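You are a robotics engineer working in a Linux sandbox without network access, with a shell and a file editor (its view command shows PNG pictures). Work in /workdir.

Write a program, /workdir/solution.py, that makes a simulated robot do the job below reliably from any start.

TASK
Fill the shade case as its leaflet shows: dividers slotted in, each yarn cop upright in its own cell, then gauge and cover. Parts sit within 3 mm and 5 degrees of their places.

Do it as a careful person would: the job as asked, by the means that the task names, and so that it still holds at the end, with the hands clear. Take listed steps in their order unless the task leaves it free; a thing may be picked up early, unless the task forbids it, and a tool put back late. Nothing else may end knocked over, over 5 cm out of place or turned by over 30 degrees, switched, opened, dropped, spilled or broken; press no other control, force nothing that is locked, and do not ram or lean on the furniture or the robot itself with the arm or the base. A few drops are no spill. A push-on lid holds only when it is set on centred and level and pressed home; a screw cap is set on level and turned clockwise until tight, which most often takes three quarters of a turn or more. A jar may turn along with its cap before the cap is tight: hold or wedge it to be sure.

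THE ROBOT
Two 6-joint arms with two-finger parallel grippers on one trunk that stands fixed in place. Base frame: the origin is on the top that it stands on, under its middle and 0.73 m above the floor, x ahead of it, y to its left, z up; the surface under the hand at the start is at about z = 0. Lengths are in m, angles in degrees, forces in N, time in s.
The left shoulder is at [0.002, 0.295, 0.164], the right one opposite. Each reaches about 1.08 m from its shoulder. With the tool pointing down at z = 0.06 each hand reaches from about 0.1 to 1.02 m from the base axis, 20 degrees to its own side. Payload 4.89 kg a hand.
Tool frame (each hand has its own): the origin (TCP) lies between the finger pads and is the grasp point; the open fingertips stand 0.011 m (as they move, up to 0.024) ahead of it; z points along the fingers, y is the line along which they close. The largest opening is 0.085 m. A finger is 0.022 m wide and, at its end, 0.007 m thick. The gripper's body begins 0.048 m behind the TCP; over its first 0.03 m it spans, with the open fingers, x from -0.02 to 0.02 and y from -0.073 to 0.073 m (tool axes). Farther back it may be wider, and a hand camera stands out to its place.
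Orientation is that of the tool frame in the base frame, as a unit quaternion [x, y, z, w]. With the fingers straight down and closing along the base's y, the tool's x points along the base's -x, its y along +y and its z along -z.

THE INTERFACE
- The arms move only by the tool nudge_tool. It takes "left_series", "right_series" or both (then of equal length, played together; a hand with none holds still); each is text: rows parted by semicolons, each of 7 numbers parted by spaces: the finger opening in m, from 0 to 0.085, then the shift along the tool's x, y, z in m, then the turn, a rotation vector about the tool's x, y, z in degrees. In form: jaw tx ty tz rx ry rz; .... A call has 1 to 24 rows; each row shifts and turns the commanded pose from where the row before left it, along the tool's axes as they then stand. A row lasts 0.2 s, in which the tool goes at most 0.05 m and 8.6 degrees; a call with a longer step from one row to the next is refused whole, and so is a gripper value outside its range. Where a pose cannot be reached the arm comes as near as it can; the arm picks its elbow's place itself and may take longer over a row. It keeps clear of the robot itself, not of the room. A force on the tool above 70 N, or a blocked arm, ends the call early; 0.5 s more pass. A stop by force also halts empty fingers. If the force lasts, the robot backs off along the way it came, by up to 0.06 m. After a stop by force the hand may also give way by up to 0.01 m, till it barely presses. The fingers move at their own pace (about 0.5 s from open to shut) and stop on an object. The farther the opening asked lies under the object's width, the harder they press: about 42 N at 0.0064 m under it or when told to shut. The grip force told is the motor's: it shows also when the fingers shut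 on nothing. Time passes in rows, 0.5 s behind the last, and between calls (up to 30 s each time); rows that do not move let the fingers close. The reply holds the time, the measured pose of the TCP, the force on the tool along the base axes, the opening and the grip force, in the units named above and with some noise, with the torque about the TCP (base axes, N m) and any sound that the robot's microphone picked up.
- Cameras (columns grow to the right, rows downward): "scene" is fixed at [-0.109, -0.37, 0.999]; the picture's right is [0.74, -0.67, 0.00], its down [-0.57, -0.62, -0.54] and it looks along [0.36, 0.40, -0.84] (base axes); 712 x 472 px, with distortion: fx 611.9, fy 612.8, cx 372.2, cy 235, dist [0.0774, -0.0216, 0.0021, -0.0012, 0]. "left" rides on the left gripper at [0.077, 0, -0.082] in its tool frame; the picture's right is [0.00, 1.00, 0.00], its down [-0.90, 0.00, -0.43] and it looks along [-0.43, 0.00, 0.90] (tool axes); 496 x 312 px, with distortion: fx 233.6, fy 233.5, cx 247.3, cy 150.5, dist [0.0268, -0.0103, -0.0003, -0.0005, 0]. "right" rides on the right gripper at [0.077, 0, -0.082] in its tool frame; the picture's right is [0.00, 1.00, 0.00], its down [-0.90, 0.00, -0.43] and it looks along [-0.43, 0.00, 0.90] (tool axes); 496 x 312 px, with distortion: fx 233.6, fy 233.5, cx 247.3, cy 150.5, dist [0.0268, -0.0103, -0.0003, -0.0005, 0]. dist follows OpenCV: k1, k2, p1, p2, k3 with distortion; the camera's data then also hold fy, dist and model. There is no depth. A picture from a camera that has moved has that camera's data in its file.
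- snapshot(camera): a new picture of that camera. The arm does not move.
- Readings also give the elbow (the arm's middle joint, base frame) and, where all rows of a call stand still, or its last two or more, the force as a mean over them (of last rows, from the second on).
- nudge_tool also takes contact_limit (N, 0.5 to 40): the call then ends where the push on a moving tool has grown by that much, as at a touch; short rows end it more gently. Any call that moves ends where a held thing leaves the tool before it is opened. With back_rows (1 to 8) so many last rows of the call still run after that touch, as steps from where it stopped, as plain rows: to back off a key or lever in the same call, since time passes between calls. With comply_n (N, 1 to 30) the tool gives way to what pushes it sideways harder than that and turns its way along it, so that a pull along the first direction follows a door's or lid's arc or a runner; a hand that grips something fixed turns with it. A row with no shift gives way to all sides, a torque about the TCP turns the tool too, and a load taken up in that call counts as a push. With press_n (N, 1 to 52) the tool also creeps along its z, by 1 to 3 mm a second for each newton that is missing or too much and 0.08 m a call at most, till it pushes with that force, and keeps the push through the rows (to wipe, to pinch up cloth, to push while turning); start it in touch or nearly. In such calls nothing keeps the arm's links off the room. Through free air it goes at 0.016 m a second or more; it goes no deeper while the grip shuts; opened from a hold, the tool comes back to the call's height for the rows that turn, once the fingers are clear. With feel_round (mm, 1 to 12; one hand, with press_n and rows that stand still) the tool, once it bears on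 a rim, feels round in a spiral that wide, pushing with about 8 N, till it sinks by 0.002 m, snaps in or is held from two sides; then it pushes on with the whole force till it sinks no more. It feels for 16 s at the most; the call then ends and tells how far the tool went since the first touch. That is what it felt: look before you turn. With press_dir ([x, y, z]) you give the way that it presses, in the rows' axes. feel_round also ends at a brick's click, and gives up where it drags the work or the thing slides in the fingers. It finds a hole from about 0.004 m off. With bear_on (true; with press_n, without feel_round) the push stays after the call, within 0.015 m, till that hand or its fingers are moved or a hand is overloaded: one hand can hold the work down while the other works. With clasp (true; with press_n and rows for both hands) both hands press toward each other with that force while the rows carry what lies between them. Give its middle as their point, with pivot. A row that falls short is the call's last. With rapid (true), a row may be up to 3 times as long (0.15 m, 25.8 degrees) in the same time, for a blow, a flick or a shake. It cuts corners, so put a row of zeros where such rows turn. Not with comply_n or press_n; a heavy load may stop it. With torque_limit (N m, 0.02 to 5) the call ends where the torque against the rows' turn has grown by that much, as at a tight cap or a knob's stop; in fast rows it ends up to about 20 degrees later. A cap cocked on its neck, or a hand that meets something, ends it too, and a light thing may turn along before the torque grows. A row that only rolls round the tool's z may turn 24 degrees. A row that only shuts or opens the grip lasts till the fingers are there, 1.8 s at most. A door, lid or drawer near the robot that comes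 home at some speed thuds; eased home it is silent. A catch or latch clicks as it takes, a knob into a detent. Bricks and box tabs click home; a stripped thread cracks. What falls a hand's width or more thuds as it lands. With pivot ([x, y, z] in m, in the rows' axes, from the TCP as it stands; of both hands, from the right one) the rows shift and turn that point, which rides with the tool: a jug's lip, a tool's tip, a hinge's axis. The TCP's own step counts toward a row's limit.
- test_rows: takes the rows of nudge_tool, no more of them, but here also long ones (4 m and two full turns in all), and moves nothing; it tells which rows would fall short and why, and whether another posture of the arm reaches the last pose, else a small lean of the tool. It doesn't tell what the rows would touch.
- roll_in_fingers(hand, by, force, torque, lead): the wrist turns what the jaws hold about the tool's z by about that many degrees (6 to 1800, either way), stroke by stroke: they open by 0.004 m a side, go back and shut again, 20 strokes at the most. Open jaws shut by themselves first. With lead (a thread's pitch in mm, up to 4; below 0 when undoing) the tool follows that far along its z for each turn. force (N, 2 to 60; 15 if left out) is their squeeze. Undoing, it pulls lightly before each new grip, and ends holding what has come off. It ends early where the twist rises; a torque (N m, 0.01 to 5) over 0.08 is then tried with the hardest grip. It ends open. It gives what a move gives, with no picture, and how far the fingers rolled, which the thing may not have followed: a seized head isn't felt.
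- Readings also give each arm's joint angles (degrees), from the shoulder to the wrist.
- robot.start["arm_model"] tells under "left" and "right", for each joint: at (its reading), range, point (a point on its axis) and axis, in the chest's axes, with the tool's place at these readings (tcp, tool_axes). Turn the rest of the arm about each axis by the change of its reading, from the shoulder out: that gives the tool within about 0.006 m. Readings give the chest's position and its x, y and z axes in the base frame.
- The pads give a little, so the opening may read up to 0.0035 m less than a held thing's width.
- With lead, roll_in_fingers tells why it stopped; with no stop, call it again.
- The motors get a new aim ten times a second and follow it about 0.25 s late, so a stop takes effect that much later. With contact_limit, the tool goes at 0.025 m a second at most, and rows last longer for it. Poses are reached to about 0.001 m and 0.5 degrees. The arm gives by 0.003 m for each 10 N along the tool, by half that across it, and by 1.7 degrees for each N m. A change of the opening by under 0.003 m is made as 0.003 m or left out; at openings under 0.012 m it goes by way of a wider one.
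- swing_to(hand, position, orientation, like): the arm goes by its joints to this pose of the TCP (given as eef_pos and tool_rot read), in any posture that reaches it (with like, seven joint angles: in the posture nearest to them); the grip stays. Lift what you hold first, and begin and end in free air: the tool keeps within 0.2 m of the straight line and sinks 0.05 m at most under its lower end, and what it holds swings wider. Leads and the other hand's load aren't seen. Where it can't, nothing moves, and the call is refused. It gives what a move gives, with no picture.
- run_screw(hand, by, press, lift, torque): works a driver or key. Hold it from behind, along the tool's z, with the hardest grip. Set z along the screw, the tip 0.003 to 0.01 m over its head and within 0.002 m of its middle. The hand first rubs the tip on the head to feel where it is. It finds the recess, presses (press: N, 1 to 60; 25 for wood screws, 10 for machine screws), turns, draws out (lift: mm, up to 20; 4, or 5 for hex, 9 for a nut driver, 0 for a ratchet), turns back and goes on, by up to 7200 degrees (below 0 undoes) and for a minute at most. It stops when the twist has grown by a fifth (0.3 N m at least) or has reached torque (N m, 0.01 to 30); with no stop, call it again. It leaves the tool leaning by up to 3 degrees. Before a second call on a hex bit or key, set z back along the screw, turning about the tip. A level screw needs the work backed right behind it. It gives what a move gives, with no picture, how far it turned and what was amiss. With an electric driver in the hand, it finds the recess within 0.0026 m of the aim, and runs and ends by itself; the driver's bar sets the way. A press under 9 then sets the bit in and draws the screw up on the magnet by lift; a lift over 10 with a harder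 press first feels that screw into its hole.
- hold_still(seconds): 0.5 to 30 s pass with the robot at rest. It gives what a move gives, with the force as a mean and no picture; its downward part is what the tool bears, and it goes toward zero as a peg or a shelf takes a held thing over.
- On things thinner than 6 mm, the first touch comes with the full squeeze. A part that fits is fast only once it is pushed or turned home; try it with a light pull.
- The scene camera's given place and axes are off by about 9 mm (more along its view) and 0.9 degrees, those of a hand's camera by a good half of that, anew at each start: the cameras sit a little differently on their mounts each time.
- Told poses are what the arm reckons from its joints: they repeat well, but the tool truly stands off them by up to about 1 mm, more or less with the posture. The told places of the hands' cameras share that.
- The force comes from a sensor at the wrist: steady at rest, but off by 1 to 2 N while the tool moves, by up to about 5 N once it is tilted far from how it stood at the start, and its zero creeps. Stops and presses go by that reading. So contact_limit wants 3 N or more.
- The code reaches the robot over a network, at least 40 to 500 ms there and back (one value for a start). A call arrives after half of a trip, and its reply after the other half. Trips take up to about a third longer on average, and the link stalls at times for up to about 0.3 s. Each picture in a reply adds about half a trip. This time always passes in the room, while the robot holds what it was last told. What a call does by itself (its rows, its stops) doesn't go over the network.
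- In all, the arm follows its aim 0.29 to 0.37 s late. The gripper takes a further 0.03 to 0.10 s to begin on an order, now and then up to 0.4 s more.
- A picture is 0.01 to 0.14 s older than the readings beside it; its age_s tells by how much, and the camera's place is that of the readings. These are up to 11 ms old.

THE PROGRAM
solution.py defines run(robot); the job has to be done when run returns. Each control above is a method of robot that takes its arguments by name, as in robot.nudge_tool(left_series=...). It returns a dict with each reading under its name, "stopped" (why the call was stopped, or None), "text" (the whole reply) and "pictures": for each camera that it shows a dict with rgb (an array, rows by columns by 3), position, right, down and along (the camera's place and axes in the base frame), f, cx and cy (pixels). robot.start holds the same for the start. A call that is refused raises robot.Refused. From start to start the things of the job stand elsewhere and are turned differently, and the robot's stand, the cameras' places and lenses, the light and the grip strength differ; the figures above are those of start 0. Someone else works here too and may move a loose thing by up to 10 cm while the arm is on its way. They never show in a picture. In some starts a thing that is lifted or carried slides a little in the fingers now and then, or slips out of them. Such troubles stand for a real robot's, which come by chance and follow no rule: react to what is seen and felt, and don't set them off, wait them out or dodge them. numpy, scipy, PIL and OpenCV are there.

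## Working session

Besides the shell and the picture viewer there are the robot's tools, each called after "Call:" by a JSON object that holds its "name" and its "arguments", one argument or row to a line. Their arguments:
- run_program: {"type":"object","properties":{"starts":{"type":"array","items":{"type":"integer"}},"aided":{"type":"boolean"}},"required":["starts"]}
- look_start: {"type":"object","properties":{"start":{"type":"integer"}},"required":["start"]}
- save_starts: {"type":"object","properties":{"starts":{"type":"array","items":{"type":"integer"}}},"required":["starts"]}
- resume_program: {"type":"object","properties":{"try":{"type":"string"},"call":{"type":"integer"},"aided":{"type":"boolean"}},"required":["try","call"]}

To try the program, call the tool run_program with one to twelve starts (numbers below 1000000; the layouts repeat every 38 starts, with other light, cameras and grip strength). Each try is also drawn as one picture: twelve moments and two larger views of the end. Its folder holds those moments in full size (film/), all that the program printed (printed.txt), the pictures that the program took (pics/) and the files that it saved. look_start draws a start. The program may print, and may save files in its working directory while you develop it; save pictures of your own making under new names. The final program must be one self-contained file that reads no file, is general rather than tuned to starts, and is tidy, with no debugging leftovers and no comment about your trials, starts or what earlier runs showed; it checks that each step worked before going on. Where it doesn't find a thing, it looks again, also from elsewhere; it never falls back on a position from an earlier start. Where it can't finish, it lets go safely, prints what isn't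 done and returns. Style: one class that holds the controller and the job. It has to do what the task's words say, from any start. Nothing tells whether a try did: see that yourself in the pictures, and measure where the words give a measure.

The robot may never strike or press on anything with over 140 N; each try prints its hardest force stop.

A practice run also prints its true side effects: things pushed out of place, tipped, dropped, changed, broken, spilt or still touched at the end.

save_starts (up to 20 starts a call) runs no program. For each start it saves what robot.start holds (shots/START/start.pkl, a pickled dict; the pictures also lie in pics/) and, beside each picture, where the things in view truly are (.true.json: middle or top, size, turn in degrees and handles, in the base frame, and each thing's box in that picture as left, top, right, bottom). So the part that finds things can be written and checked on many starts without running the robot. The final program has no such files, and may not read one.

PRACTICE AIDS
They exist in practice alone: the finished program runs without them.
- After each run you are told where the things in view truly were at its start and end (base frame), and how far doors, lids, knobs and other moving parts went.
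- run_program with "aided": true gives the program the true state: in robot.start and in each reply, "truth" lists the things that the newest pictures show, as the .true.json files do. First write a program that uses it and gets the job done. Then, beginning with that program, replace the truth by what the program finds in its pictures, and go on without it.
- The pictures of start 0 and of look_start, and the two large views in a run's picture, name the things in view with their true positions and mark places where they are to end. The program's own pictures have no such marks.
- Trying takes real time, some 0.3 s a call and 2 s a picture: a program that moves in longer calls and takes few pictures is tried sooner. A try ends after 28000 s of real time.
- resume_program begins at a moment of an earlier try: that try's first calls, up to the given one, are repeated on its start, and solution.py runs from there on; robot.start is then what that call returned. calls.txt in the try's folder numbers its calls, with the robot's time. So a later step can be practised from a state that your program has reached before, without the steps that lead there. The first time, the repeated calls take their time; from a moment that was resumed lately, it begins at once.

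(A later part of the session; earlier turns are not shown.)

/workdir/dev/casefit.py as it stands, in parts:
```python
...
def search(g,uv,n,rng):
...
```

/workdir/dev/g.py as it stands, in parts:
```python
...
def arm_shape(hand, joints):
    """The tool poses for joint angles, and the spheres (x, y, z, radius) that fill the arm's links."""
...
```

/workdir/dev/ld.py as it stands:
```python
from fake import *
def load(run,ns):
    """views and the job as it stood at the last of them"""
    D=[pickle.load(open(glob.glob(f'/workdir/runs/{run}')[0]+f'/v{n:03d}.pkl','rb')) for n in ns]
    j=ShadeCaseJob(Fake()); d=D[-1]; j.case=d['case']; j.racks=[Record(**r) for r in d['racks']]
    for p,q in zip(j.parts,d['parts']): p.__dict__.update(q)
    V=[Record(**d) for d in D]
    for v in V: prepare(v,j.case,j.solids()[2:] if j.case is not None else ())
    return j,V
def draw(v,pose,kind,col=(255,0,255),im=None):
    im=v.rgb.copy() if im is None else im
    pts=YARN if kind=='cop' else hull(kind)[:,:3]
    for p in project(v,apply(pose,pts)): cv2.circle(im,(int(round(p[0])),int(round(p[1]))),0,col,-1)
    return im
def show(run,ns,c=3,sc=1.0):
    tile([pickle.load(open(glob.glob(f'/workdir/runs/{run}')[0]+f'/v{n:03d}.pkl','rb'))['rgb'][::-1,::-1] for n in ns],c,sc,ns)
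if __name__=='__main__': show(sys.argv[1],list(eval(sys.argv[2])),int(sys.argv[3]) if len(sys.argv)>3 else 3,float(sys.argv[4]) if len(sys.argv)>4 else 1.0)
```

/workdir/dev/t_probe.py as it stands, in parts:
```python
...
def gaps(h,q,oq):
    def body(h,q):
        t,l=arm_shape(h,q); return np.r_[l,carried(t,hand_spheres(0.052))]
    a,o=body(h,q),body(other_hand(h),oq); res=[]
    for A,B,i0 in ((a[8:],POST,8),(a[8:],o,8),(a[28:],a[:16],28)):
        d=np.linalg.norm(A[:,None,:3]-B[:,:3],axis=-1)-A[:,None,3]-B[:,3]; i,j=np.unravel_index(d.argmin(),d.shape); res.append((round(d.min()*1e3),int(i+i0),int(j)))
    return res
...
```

```bash
cd /workdir/dev; cat > t_probe3.py <<'E'
from t_probe import *
for h,q,oq,why,q0,t in BLK:
    g=gaps(h,q,oq)
    if 'other' not in why and g[0][0]<g[2][0] and 16<=g[0][1]<20:
        tool,l=arm_shape(h,q)
        print(h,g,np.degrees(q).round(),l[19,:3],tool[:3,3],re.search(r'short by [\d.]+',t).group(0))
E
python t_probe3.py | sort -k2 | awk 'NR%2==0' | head -30
```

```text
right [(-12, 19, 11), (230, 19, 13), (62, 53, 7)] [-49. -53. 135.  82.  89. -70.] [-0.042 -0.063  0.422] [ 0.262 -0.444  0.231] short by 0.004
left [(-2, 19, 11), (25, 77, 4), (303, 32, 15)] [ 76.  55.  46. 118. 117. -26.] [-0.008  0.045  0.408] [ 0.25  -0.454  0.162] short by 0.018
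right [(-29, 19, 11), (217, 19, 13), (47, 71, 5)] [-42. -61. 137.  80.  97.  38.] [-0.111 -0.055  0.37 ] [ 0.224 -0.426  0.23 ] short by 0.015
left [(10, 19, 11), (14, 38, 4), (303, 32, 15)] [ 74.  55.  45.  68. 109.  81.] [0.007 0.042 0.407] [ 0.197 -0.262  0.089] short by 0.003
left [(102, 19, 13), (21, 71, 2), (274, 32, 15)] [ 61.  37.  89. 122.  46.  79.] [0.047 0.12  0.503] [ 0.111 -0.304  0.091] short by 0.009
left [(12, 19, 11), (4, 41, 4), (304, 32, 15)] [ 74.  56.  39. 107. 103.  89.] [0.011 0.039 0.403] [ 0.235 -0.454  0.159] short by 0.004
left [(18, 19, 9), (40, 44, 5), (310, 32, 15)] [  71.   64.   25.   81.  102. -119.] [0.037 0.009 0.351] [ 0.253 -0.402  0.109] short by 0.014
left [(19, 19, 10), (31, 33, 4), (306, 32, 15)] [ 71.  62.  53. 150. 122.  91.] [0.033 0.016 0.366] [ 0.351 -0.464  0.092] short by 0.01
left [(19, 19, 9), (28, 69, 4), (310, 32, 15)] [ 71.  65.  22.  86.  89. -60.] [0.04  0.006 0.345] [ 0.214 -0.451  0.122] short by 0.015
left [(23, 19, 9), (64, 32, 8), (308, 32, 15)] [ 70.  64.  29. 100. 101. -35.] [0.043 0.007 0.348] [ 0.281 -0.46   0.104] short by 0.007
left [(24, 19, 9), (53, 44, 4), (310, 32, 15)] [ 70.  65.  24.  82.  95. -82.] [0.045 0.005 0.344] [ 0.244 -0.415  0.104] short by 0.006
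left [(25, 19, 9), (63, 69, 3), (308, 32, 15)] [ 70.  64.  29.  89.  99. -53.] [0.045 0.007 0.349] [ 0.263 -0.419  0.081] short by 0.004
left [(26, 19, 9), (46, 69, 5), (309, 32, 15)] [ 70.  65.  25.  91.  90. -71.] [0.048 0.005 0.343] [ 0.238 -0.451  0.1  ] short by 0.003
left [(27, 19, 9), (103, 32, 4), (310, 32, 15)] [ 70.  67.  22.  97. 112. -19.] [ 0.05  -0.001  0.33 ] [ 0.336 -0.451  0.127] short by 0.006
left [(4, 19, 11), (16, 62, 4), (298, 32, 15)] [ 76.  54.  53. 116. 119. -94.] [-0.005  0.05   0.416] [ 0.257 -0.409  0.114] short by 0.004
left [(51, 19, 11), (12, 58, 3), (295, 32, 15)] [ 68.  51.  61. 127.  72. 124.] [0.04  0.057 0.434] [ 0.187 -0.448  0.095] short by 0.003
left [(57, 19, 9), (6, 45, 1), (308, 32, 15)] [  66.   61.   35.   68.   63. -109.] [0.071 0.018 0.372] [ 0.143 -0.362  0.093] short by 0.012
left [(7, 19, 10), (3, 41, 4), (306, 32, 15)] [ 74.  58.  34.  91. 103. 109.] [0.012 0.031 0.389] [ 0.221 -0.416  0.142] short by 0.017
left [(77, 19, 11), (-1, 41, 4), (293, 32, 15)] [ 63.  51.  73. 148.  53.  86.] [0.069 0.057 0.434] [ 0.183 -0.445  0.085] short by 0.008
left [(88, 19, 13), (26, 63, 1), (279, 32, 15)] [ 65.  38.  94. 158.  62. -75.] [0.029 0.12  0.501] [ 0.145 -0.351  0.091] short by 0.016
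left [(9, 19, 11), (15, 51, 4), (304, 32, 15)] [  74.   55.   41.   81.  107. -144.] [0.005 0.043 0.407] [ 0.207 -0.343  0.118] short by 0.004
left [(92, 19, 12), (10, 63, 2), (283, 32, 15)] [ 62.  44.  82. 138.  52. -25.] [0.063 0.088 0.471] [ 0.169 -0.377  0.079] short by 0.01
```

```bash
cd /workdir/dev; grep -v '^      \.' ../runs/022_start15/log.txt | cut -c1-200 | head -20; python ld.py 022_start15 "[24,25,26,27,28,29]" 3 1.0
```

```text
[23 56s] case [354.4  89.9   0.3] 0.20 [array([ 4.6,  4.7, -9.5]), array([2.7, 1. , 6.7])]
[47 104s] identify v10-20 cpu14 missing: []
[47 104s] PLAN back long divider [274.3 369.9  25.5] ['right home lean0 cost0.5'] cpu0.2
   confirm v21 back long divider True sh1.00/68 moved [ 0.  -0.1 -0.1] err[-0.7 -0.3 -0.6] tilt0/0
   pick right w4.1 lean0
   STOP 58 stopped in row 8 (right hand): the held thing left the tool; the commanded pose is now the measured one
   SOUND 58 heard: thud
   SHORT travel<go<carry<put stopped in row 8 (right hand): the held thing left the tool; left [  27.4 -155.9  -24.1] q [ 54.  31.  77. 108.  90. -36.] F [-0.4, 0.1, 0.0]
   travel failed right [58 141s]
[58 141s] LOST back long divider w0.0 at [351.9 245.9 144.2]
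[65 159s] identify v22-24 cpu0 missing: ['back long divider']
[71 169s] identify v25-27 cpu0 missing: ['back long divider']
[80 197s] identify v28-30 cpu1 missing: ['back long divider']
[88 215s] identify v31-33 cpu1 missing: ['back long divider']
[94 226s] identify v34-36 cpu1 missing: ['back long divider']
[122 308s] identify v37-45 cpu3 missing: ['back long divider']
[145 365s] identify v46-54 cpu3 missing: ['back long divider']
[169 426s] identify v55-63 cpu3 missing: ['back long divider']
[173 441s] END ['back long divider', 'front long divider', 'left short divider', 'middle short divider', 'right short divider', 'red cop', 'pink cop', 'orange cop', 'yellow cop', 'green cop', 'teal co
```

View /workdir/dev/v/t.png

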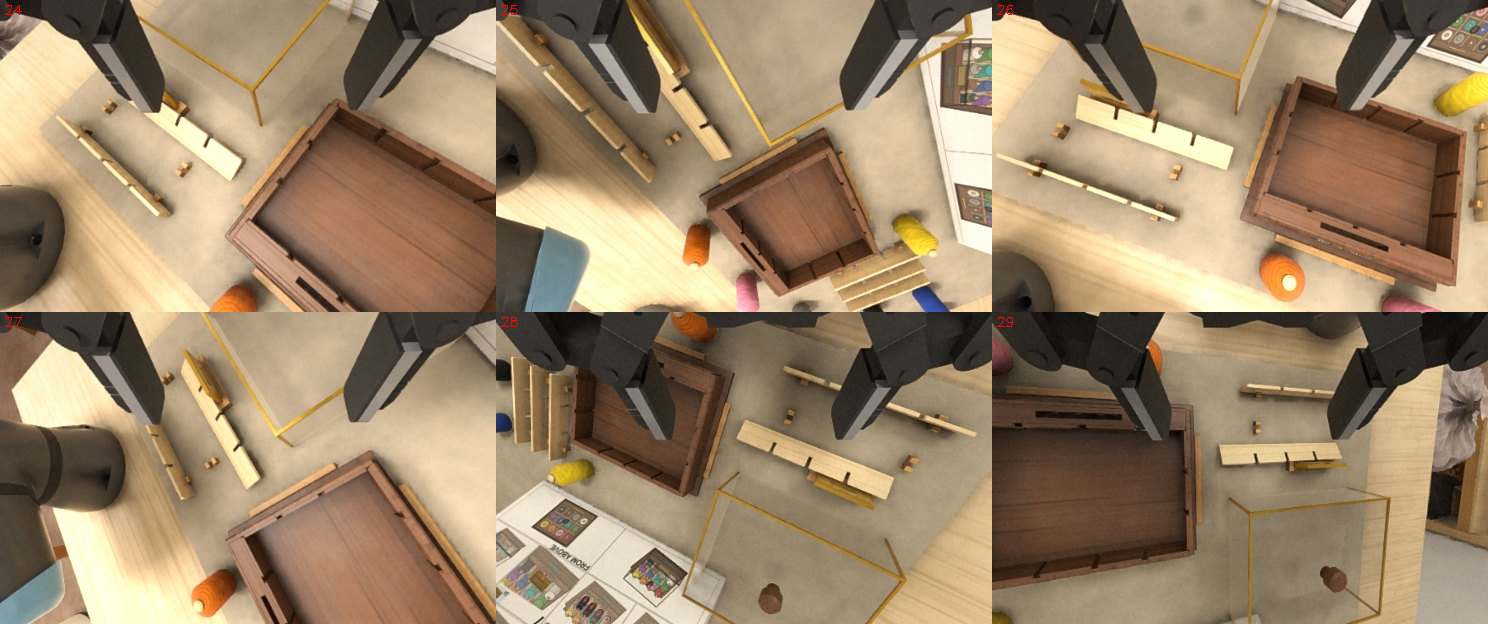

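```bash
cd /workdir; grep LOST runs/*/log.txt | cut -c6-140; echo; for n in $(ls runs | cut -d_ -f1 | sort -u); do echo -n "$n:$(ls -d runs/${n}_* | wc -l) "; done; echo; grep -l 'PLAN gauge' runs/*/log.txt | wc -l;  grep -l 'PLAN back long' runs/*/log.txt | wc -l; grep -c 'grip v.*False' runs/02[2]*/log.txt; grep 'grip v.*False' runs/*/log.txt | cut -c6-140 | tail -30
```

```text
017_start19/log.txt:[566 1263s] LOST white cop w28.1 at [414.9 -52.2 211.2]
017_start2/log.txt:[456 818s] LOST yellow cop w28.5 at [515.5 -37.5 118. ]
017_start9/log.txt:[525 1124s] LOST blue cop w27.9 at [ 419.4 -290.3  138.9]
017_start9/log.txt:[613 1307s] LOST brown cop w28.5 at [ 336.6 -351.2  103. ]
022_start11/log.txt:[371 659s] LOST red cop w28.4 at [515.1  78.5 108.4]
022_start13/log.txt:[339 675s] LOST red cop w28.8 at [ 445.7 -126.7  176.8]
022_start15/log.txt:[58 141s] LOST back long divider w0.0 at [351.9 245.9 144.2]
022_start17/log.txt:[882 1635s] LOST cover w28.2 at [469.6 315.1  63.2]
022_start3/log.txt:[525 1128s] LOST purple cop w28.9 at [ 252.6 -164.7  149.9]

002:1 004:1 005:1 006:1 007:1 008:1 009:1 010:1 011:4 012:12 013:1 014:1 015:2 016:3 017:12 018:1 019:1 020:1 021:1 022:12 023:1 024:1 
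18
29
runs/022_start1/log.txt:0
runs/022_start10/log.txt:0
runs/022_start11/log.txt:0
runs/022_start13/log.txt:1
runs/022_start15/log.txt:0
runs/022_start16/log.txt:0
runs/022_start17/log.txt:0
runs/022_start28/log.txt:1
runs/022_start3/log.txt:0
runs/022_start33/log.txt:0
runs/022_start7/log.txt:0
runs/022_start8/log.txt:0
017_start14/log.txt:   grip v55 False sh0.66/47 [-6.3 -0.4 13.1] -5.8 err[ 1.7 -1.7 -5. ] tilt90/84
017_start28/log.txt:   grip v78 False sh0.61/28 [-0.7  0.7  4.8] 7.8 err[ 2.5  3.2 -5.3] tilt0/8
017_start9/log.txt:   grip v55 False sh0.67/45 [-5.7  0.1 12.1] -5.9 err[ 3.5  3.7 -8.6] tilt0/6
017_start9/log.txt:   grip v73 False sh0.70/46 [-6.   0.4 11.7] -7.2 err[-4.4  3.3 -9.1] tilt1/7
022_start13/log.txt:   grip v91 False sh0.29/65 [4.  0.2 5.4] -4.2 err[ 0.5 -0.   1.1] tilt5/4
022_start28/log.txt:   grip v85 False sh0.00/33 [3.6 0.3 5.3] -22.0 err[-1.3  0.  -2.9] tilt105/113
```

```bash
cd /workdir; grep -v '^      \.' runs/022_start17/log.txt | tail -22 | cut -c1-220; python dev/dg.py '022_start*' | grep -v -e SHORT -e 'pick None' -e 'missing: \[\]' | cut -c1-200 | head -120
```

```text
   pinch white cop 135 True
   pinch brown cop 135 True
[822 1536s] MEASURE v114 case [0.  0.1] red 0.6,-0.5 pin 1.0,-0.0 ora 0.8,-0.4 yel -0.3,-1.2 gre 0.9,0.2 tea 0.9,-1.4 blu 0.1,0.2 pur -0.5,0.2 whi 0.3,-0.2 gre 0.6,0.3 bro -0.8,-0.3 bla 0.6,-1.5
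[822 1536s] PLAN gauge [329.2 339.5  32. ] ['right home lean0 cost1.1'] cpu0.4
   confirm v115 gauge True sh0.77/74 moved [ 1.1 -0.5 -0. ] 
   pick right w4.8 lean-0
   grip v116 True sh0.72/32 [-1.   0.1 -0. ] -0.0 
   slot True calls 25 [ 0.1 -2.2 -0.8]
   verify v117 gauge True sh0.90/48 [ 0.1 -2.2  1.9] 
[875 1624s] MEASURE v122 case [ 0.1 -1. ] red 0.3,-0.3 pin 1.0,0.2 ora 0.8,-0.1 yel -0.2,-0.9 gre 1.0,0.3 tea 1.0,-1.2 blu 0.3,0.3 pur -0.5,0.4 whi 0.8,-0.3 gre 0.8,0.6 bro -0.9,0.2 bla 0.6,-1.2
[875 1624s] PLAN cover [470.1 314.8  62.3] ['right home lean0 cost0.3'] cpu0.3
   confirm v123 cover True sh0.87/150 moved [-0.5  0.2  0.8] 
[882 1635s] LOST cover w28.2 at [469.6 315.1  63.2]
   pick None None
[892 1656s] identify v124-126 cpu0 missing: [] cover [470.1 314.3  62.2] z1.00
[892 1656s] PLAN cover [470.1 314.3  62.2] ['right home lean0 cost0.5'] cpu0.3
   confirm v127 cover True sh0.98/130 moved [-0.4  0.6  0.6] 
   pick right w27.5 lean-0
   grip v128 True sh0.70/113 [ 1.1  0.1 -0.1] 0.2 
   down True [-0.6  0.   0.9]
   verify v129 cover True sh0.79/176 [ 0.3 -0.3  0.7] 
[918 1701s] END []
== 022_start1
[535 1219s] END ['red cop', 'pink cop', 'orange cop', 'yellow cop', 'green cop', 'teal cop', 'blue cop', 'purple cop', 'white cop', 'grey cop', 'brown cop', 'black cop', 
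== 022_start3
[155 left short div: slot True calls 50 [-1.2 0.6 2.9]
[365 pink cop: grip v41 True sh0.23/35 [-0.3 0.5 0. ] 1.3 err[-0.3 -0.4 -0.6] tilt90/89
   (x1)
[404 orange cop: grip v45 True sh0.13/47 [0.9 0.1 0.3] 1.1 err[0.3 -0.6 -0.7] tilt0/1
[514 purple cop: STOP 525 stopped in row 10 (left hand): the held thing left the tool; the commanded pose is now the measured one
[514 purple cop: SOUND 525 heard: thud
[514 purple cop: travel failed left [525 1128s]
[525 1128s] LOST purple cop w28.9 at [252.6 -164.7 149.9]
[568 purple cop: grip v65 True sh0.00/64 [2.8 0.6 -1.2] 0.1 err[0.5 -0. 2.4] tilt0/0
[588 white cop: grip v67 True sh0.24/45 [1. 0.1 -0.1] -0.8 err[-1. 0.4 0.3] tilt0/1
[606 grey cop: grip v69 True sh0.29/49 [-0.3 0.2 0.4] 0.9 err[-0.2 0.6 -0.6] tilt0/1
[624 brown cop: grip v71 True sh0.22/50 [0. 0.3 0.1] 1.4 err[0. 0.6 0.4] tilt1/1
[823 black cop: grip v112 True sh0.11/65 [-0. 0.1 0.4] -1.1
[852 1923s] MEASURE v117 pinches0 pin-2.1,3.0
[868 1960s] MEASURE v122 pinches1 
[946 2118s] MEASURE v133 pinches0 
[972 2178s] END []
== 022_start7
[330 pink cop: grip v39 True sh0.00/43 [0.5 0.6 -0.4] -0.3 err[-0.4 0.4 0.5] tilt90/90
[367 orange cop: grip v43 True sh0.16/51 [0.6 0.1 0.4] 0.5 err[0.2 -1.4 -0.2] tilt1/0
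[386 yellow cop: grip v45 True sh0.10/70 [1.6 0.4 -0.1] 0.2 err[0.3 0.5 -0.5] tilt0/0
[407 green cop: confirm v46  False sh0.00/69 moved [0. 0. 0.] err[-72.5 -29. -0.5] tilt0/0
[472 purple cop: grip v57 True sh0.17/63 [0. 0.2 -0.7] 0.2 err[-0.1 -0.7 0.7] tilt1/0
[492 white cop: grip v59 True sh0.43/49 [0.7 0.1 -0.2] -1.4 err[-0.5 0.1 0.3] tilt0/2
[510 grey cop: grip v61 True sh0.27/48 [0.1 0.1 -0.5] 0.9 err[-0.2 -0.8 0.9] tilt0/1
[529 brown cop: grip v63 True sh0.16/50 [0.2 0. -0.4] 1.1 err[-0. -0. -0.3] tilt0/1
[598 1093s] MEASURE v72 pinches0 
[670 1220s] MEASURE v82 pinches0 
[670 cover: down False [0.1 0.7 30.6]
   (x1)
[727 1325s] END []
== 022_start8
[153 left short div: grip v28 True sh0.53/15 [0. 0. 0.] 0.0 err[-1. 0.3 -0.5] tilt0/0
[433 blue cop: grip v51 True sh0.08/48 [-0.3 0.2 0.4] 1.1 err[-1.1 0.7 -0.6] tilt0/1
[517 white cop: grip v63 True sh0.31/48 [1.1 0.1 0.4] -1.3 err[-1.6 0.1 -0.4] tilt0/1
[535 grey cop: grip v65 True sh0.20/50 [0. 0. 0.] 0.0 err[-0.9 0.4 0.2] tilt0/0
[602 1107s] MEASURE v74 pinches0 
   (x1)
[686 1256s] END []
== 022_start10
[358 yellow cop: grip v43 True sh0.24/50 [-0.8 -0.2 -0.3] -0.2 err[0.5 0.3 0.4] tilt0/0
[473 white cop: grip v55 True sh0.31/49 [1.2 -0.2 -0.5] -1.5 err[-0.2 -0.2 0.5] tilt0/2
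[491 grey cop: grip v57 True sh0.24/49 [0.1 -0.2 -0.4] 0.5 err[0.6 -0.5 0.3] tilt0/1
[509 brown cop: grip v59 True sh0.29/49 [0.3 -0.3 -0.1] 0.7 err[0.7 -0.3 -0.1] tilt1/1
[555 1234s] MEASURE v66 pinches0 gre3.2,0.8
[578 1290s] MEASURE v71 pinches2 
[626 1395s] MEASURE v79 pinches0 blu1.0,1.5
[626 cover: down False [0.8 -0.1 32.2]
   (x1)
[683 1526s] END []
== 022_start11
[45 back long divi: slot False calls 25 [-2.4 -4.7 34.2]
[45 back long divi: LEVEL [-0. -0. 1.6]
[364 red cop: STOP 371 stopped in row 6 (right hand): the held thing left the tool; the commanded pose is now the measured one
[371 659s] LOST red cop w28.4 at [515.1 78.5 108.4]
[529 blue cop: grip v60 True sh0.10/51 [-0.1 0. -0.3] 1.2 err[0.3 0.6 -0.1] tilt0/1
[566 white cop: grip v64 True sh0.38/52 [1. 0.2 0.1] -0.5 err[0.8 -0.1 0.1] tilt0/1
[585 grey cop: grip v66 True sh0.00/68 [0.5 0.2 0.2] -0.9 err[0.2 0.1 1.5] tilt0/1
[653 1190s] MEASURE v75 pinches0 
[705 1275s] MEASURE v83 pinches0 red1.5,-1.5
[723 1306s] MEASURE v88 pinches1 
[749 1353s] END []
== 022_start13
[329 red cop: STOP 339 stopped in row 8 (right hand): the held thing left the tool; the commanded pose is now the measured one
[329 red cop: SOUND 339 heard: thud
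[329 red cop: travel failed right [339 675s]
[339 675s] LOST red cop w28.8 at [445.7 -126.7 176.8]
[421 yellow cop: grip v51 True sh0.16/49 [-0. 0.1 0.2] 0.6 err[0.6 0.1 -0.4] tilt0/1
[475 blue cop: grip v57 True sh0.06/64 [1.4 0.4 -0.1] -2.8 err[1.1 -0.2 1.4] tilt2/2
[530 white cop: grip v63 True sh0.33/49 [1.4 0. 0.3] -1.3 err[-0.5 -0.4 -0. ] tilt0/1
[551 grey cop: grip v65 True sh0.16/49 [-0.7 0.1 1.1] -0.0 err[1.4 1.2 -1.3] tilt0/0
[568 brown cop: grip v67 True sh0.08/64 [0.8 0.2 -0.2] -0.1 err[-0.1 0.4 0.5] tilt0/0
[615 black cop: travel failed left [617 1282s]
[669 black cop: grip v89 True sh0.33/64 [0. 0. 0.] 0.0
[669 black cop: down False [-0.3 -0.1 29.2]
[669 black cop: grip v90 True sh0.35/62 [0. 0. 0.] 0.0
[669 black cop: down False [0.5 -1.1 29.6]
[669 black cop: travel failed left [693 1462s]
[669 black cop: grip v91 False sh0.29/65 [4. 0.2 5.4] -4.2 err[0.5 -0. 1.1] tilt5/4
[733 1545s] MEASURE v99 pinches0 whi1.7,1.1 gre-1.8,-0.7
[765 1611s] MEASURE v104 pinches3 red1.7,0.9 tea1.3,-1.6
[788 1660s] MEASURE v109 pinches2 
[860 1796s] MEASURE v120 pinches0 
[885 1844s] END []
== 022_start15
[47 back long divi: STOP 58 stopped in row 8 (right hand): the held thing left the tool; the commanded pose is now the measured one
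[47 back long divi: SOUND 58 heard: thud
[47 back long divi: travel failed right [58 141s]
[58 141s] LOST back long divider w0.0 at [351.9 245.9 144.2]
[65 159s] identify v22-24 cpu0 missing: ['back long divider']
   (x7)
[173 441s] END ['back long divider', 'front long divider', 'left short divider', 'middle short divider', 'right short divider', 'red cop', 'pink cop', 'orange cop', 'yell
== 022_start16
[329 pink cop: grip v39 True sh0.09/69 [-0.1 0.7 -0.8] 1.7 err[0.8 -1.1 1.4] tilt0/2
[350 orange cop: grip v41 True sh0.39/49 [0.6 0.2 0.1] 0.6 err[0. -0.1 0.3] tilt0/1
[607 1225s] MEASURE v72 pinches0 pin-0.1,2.0
[633 1277s] MEASURE v77 pinches2 
   (x1)
[709 1428s] END []
== 022_start17
[301 red cop: GONE white cop
[384 yellow cop: grip v49 True sh0.11/47 [-0.4 -0.1 -0.1] 0.5 err[0.3 0.6 -0.1] tilt0/1
[441 teal cop: grip v55 True sh0.00/46 [-0. -0.1 -0. ] 1.3 err[-0.2 0.3 0.4] tilt1/2
[670 white cop: grip v96 True sh0.27/48 [0.5 -0.1 0.1] -1.6 err[-1. -0.1 -0.3] tilt0/2
[745 black cop: grip v104 True sh0.10/49 [0.2 -0.2 -0.6] 1.3
[774 1452s] MEASURE v109 pinches0 blu-1.3,-1.5 pur-0.9,-2.2 whi1.8,0.7 bro-1.6,-0.9
[822 1536s] MEASURE v114 pinches5 
   (x1)
[882 1635s] LOST cover w28.2 at [469.6 315.1 63.2]
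[918 1701s] END []
== 022_start28
[396 teal cop: grip v47 True sh0.15/66 [0.9 0.1 -0.3] 0.3 err[-0.2 -0.4 1.1] tilt1/0
[416 blue cop: grip v49 True sh0.11/47 [0.4 0.2 0.2] 1.1 err[0.2 0.3 -0.1] tilt0/1
[453 white cop: grip v53 True sh0.35/49 [1.5 0.2 0.2] -1.7 err[-0.7 -0.3 -0.1] tilt0/2
[507 brown cop: grip v59 True sh0.21/52 [0.5 0.5 -0.2] 0.1 err[-0.4 -0.1 0.6] tilt1/0
[623 black cop: grip v85 False sh0.00/33 [3.6 0.3 5.3] -22.0 err[-1.3 0. -2.9] tilt105/113
[623 black cop: grip v86 True sh0.00/29 [-0.1 0.3 -0.1] 0.5
```

```bash
cd /workdir; grep -v '^      \.' runs/022_start7/log.txt | tail -18 | cut -c1-200; grep -A3 'PLAN cover' runs/*/log.txt | grep -o 'w2[0-9.]*' | sort | tr '\n' ' '; python - <<'E'
import pickle,glob
for f in sorted(glob.glob('runs/022_start10/v*.pkl'))[-5:]:
    d=pickle.load(open(f,'rb')); print(f,len(d['truth']),[t['name'][:9] for t in d['truth']])
E
```

```text
   verify v77 gauge True sh0.88/48 [ 0.2 -0.8  1.9] 
[670 1220s] MEASURE v82 case [ 0.1 -1. ] red 0.1,0.1 pin 1.4,0.9 ora 0.4,-0.1 yel 0.6,0.2 gre 1.1,0.9 tea -0.3,-0.3 blu -0.5,-0.3 pur 0.5,-0.3 whi 1.1,-0.6 gre -0.1,1.3 bro 0.3,0.4 bla -0.2,-0.0
[670 1220s] PLAN cover [490.  414.1  61.7] ['left home lean0 cost0.8'] cpu0.2
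   confirm v83 cover True sh0.94/141 moved [0.6 0.1 0.4] 
   pick left w27.6 lean-0
   grip v84 True sh0.63/102 [ 1.6  0.2 -0.7] -0.5 
   down False [ 0.1  0.7 30.6]
   grip v85 True sh0.78/102 [ 0.4 -0.1 -0.4] 0.1 
   down False [ 1.   0.3 31.2]
   grip v86 True sh0.76/84 [ 0.2  0.  -0. ] -0.4 
   down True [ 0.8 -0.9  1.3]
[701 1279s] PLAN cover [489.9 412.8  63.1] ['left home lean0 cost0.8'] cpu0.2
   confirm v87 cover True sh0.95/127 moved [ 1.4  0.4 -0.8] 
   pick left w27.6 lean0
   grip v88 True sh0.75/103 [ 1.1  0.2 -0.8] -0.0 
   down True [-0.2  0.4  1.9]
   verify v89 cover True sh0.80/181 [ 1.  -0.6  1. ] 
[727 1325s] END []
w27.5 w27.5 w27.5 w27.5 w27.5 w27.6 w27.6 w27.6 w27.6 w27.6 w27.6 w27.6 w27.6 w27.7 w27.7 w27.7 w28.2 runs/022_start10/v083.pkl 16 ['long divi', 'long divi', 'short div', 'short div', 'short div', 'red yarn ', 'pink yarn', 'orange ya', 'yellow ya', 'green yar', 'teal yarn', 'blue yarn', 'purple ya', 'white yar', 'grey yarn', 'brown yar']
runs/022_start10/v084.pkl 16 ['long divi', 'long divi', 'short div', 'short div', 'short div', 'red yarn ', 'pink yarn', 'orange ya', 'yellow ya', 'green yar', 'teal yarn', 'blue yarn', 'purple ya', 'white yar', 'grey yarn', 'brown yar']
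runs/022_start10/v085.pkl 16 ['long divi', 'long divi', 'short div', 'short div', 'short div', 'red yarn ', 'pink yarn', 'orange ya', 'yellow ya', 'green yar', 'teal yarn', 'blue yarn', 'purple ya', 'white yar', 'grey yarn', 'brown yar']
runs/022_start10/v086.pkl 16 ['long divi', 'long divi', 'short div', 'short div', 'short div', 'red yarn ', 'pink yarn', 'orange ya', 'yellow ya', 'green yar', 'teal yarn', 'blue yarn', 'purple ya', 'white yar', 'grey yarn', 'brown yar']
runs/022_start10/v087.pkl 16 ['long divi', 'long divi', 'short div', 'short div', 'short div', 'red yarn ', 'pink yarn', 'orange ya', 'yellow ya', 'green yar', 'teal yarn', 'blue yarn', 'purple ya', 'white yar', 'grey yarn', 'brown yar']
```

```bash
cd /workdir/dev; cat ed.py t_plan.py fake.py; cp -r ../src /tmp/src_022
```

```text
import os; os.chdir('/workdir')
def sub(f,a,b):
    s=open(f).read(); assert a in s,(f,a); open(f,'w').write(s.replace(a,b,1))
def cut(f,a,b,new):
    s=open(f).read(); i=s.index(a); k=s.index(b,i) if b else len(s); open(f,'w').write(s[:i]+new+s[k:])
HEAD,GEOM,IMG,CASE,LOOKS,KIT,GRIPS,MOTION,PLAN,TRACK,JOB=['src/'+f for f in sorted(os.listdir('src'))][:11]; TAIL='dev/tail.py'
from fake import *
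t0=time.time(); from collections import Counter; cnt=Counter()
S={**pickle.load(open('/tmp/id0.pkl','rb')),**pickle.load(open('/tmp/id1.pkl','rb'))}
for n in eval(sys.argv[1]):
    if n not in S: continue
    r=Fake(); j=ShadeCaseJob(r); j.case,poses=S[n]; out=[]
    for p,q in zip(j.parts,poses): p.pose=q
    for p in j.parts:
        if p.pose is None: p.pose=j.case@p.home; p.done=True; continue
        seq=[]; p0=p.pose
        for k in range(4):
            p.last=p.pose; pls=j.plan(p)
            if not pls: seq.append('NONE'); break
            for i,pl in enumerate(pls):
                h=pl.hand; pose=p.pose@pl.turned; w=way_in(p.kind,pose,pose@inverse(pl.grip)); j.jaw[h]=TAKE[p.kind]
                ok=j.go(h,w[0],pl.rest)
                if ok: break
            if p.kind not in('cop','cover'): j.racks.append(solid(p.pose @ frame((0, 0, 0.003 - SIZE[p.kind][2] / 2)), (SIZE[p.kind][0], 0.024, 0.018)))
            r.q[h]=joints_for(h,w[-1]); r.w[h]=j.jaw[h]=WIDTH[p.kind]; j.state=r.read(); j.held[h]=p; p.grip=pl.grip; p.pose=None; j.rest[h]=None
            for i2,q in enumerate(j.plan_put(h,p,True)):
                t=q.target; w=way_out(p.kind,t,t@inverse(pl.grip)); ok2=j.go(h,w[0],q.rest)
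                if ok2: break
            r.q[h]=joints_for(h,w[-1]); j.state=r.read(); j.held[h]=None; p.pose=t
            lean=np.degrees(np.arctan2(pl.grip[0,2],-pl.grip[2,2]))
            seq.append(f"{h[0]}{q.to[0]}{lean:.0f}/{pl.cost:.1f}"+(f'#{i}'*(i>0) if ok else '!go')+(f'##{i2}'*(i2>0) if ok2 else '!put')); cnt[h[0]+q.to]+=1
            if q.to=='home': break
        s=' '.join(seq)
        if 'NONE' in s or '!' in s or '#' in s or len(seq)>2 or (p.kind in('gauge','cover') and pl.cost>3): out.append(f"{p.name.split()[0]}({p0[0,3]:.2f},{p0[1,3]:.2f},{'lie' if p0[2,2]<.5 else 'up'}) {s}")
        p.pose=j.case@p.home; p.done=True
    if out: print(n,r.rows,out,flush=True)
print(cnt,time.time()-t0)
from off import *
import json
class Fake:
    """kinematic robot"""
    class Refused(Exception): pass
    def __init__(s):
        s.q={h:RESTS[0].copy() for h in HANDS}; s.w={h:OPEN for h in HANDS}; s.rows=0; s.start=s.read()
    def read(s):
        d={'stopped':None}
        for h in HANDS:
            T=arm_shape(h,s.q[h])[0]; d[h+'_eef_pos']=T[:3,3]; d[h+'_tool_rot']=Rotation.from_matrix(T[:3,:3]).as_quat(); d[h+'_joint angles']=np.insert(np.degrees(s.q[h]),2,0); d[h+'_width']=s.w[h]
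        return d
    def nudge_tool(s,**k):
        for h in HANDS:
            if h+'_series' in k:
                T=arm_shape(h,s.q[h])[0]
                for r in k[h+'_series'].split(';'):
                    v=np.array(r.split(),float); assert np.linalg.norm(v[1:4])<=.05 and np.linalg.norm(v[4:])<=8.6,v
                    T=T@nudged(np.r_[v[1:4],np.radians(v[4:])]); s.w[h]=v[0]; s.rows+=1
                    q=joints_for(h,T)
                    if not np.isnan(q).any(): s.q[h]=q
        return s.read()
def layout(n):
    T={}
    for f in glob.glob(f'/workdir/shots/{n}/pics/*.true.json'):
        for t in json.load(open(f))['things']: T[(t['name'],tuple(t['centre']))]=t
    for d in SURV:
        if d['n']==n:
            for t in d['truth']: T[(t['name'],tuple(t['centre']))]=t
    T=list(T.values()); sd=[t for t in T if 'short' in t['name']]
    C=np.array([sd[0]['centre'][0]-0.0644,max(t['centre'][1] for t in sd)+0.16,0])
    return C,T
SURV=[dict(n=d['n'],truth=d['truth']) for d in ready()]
```

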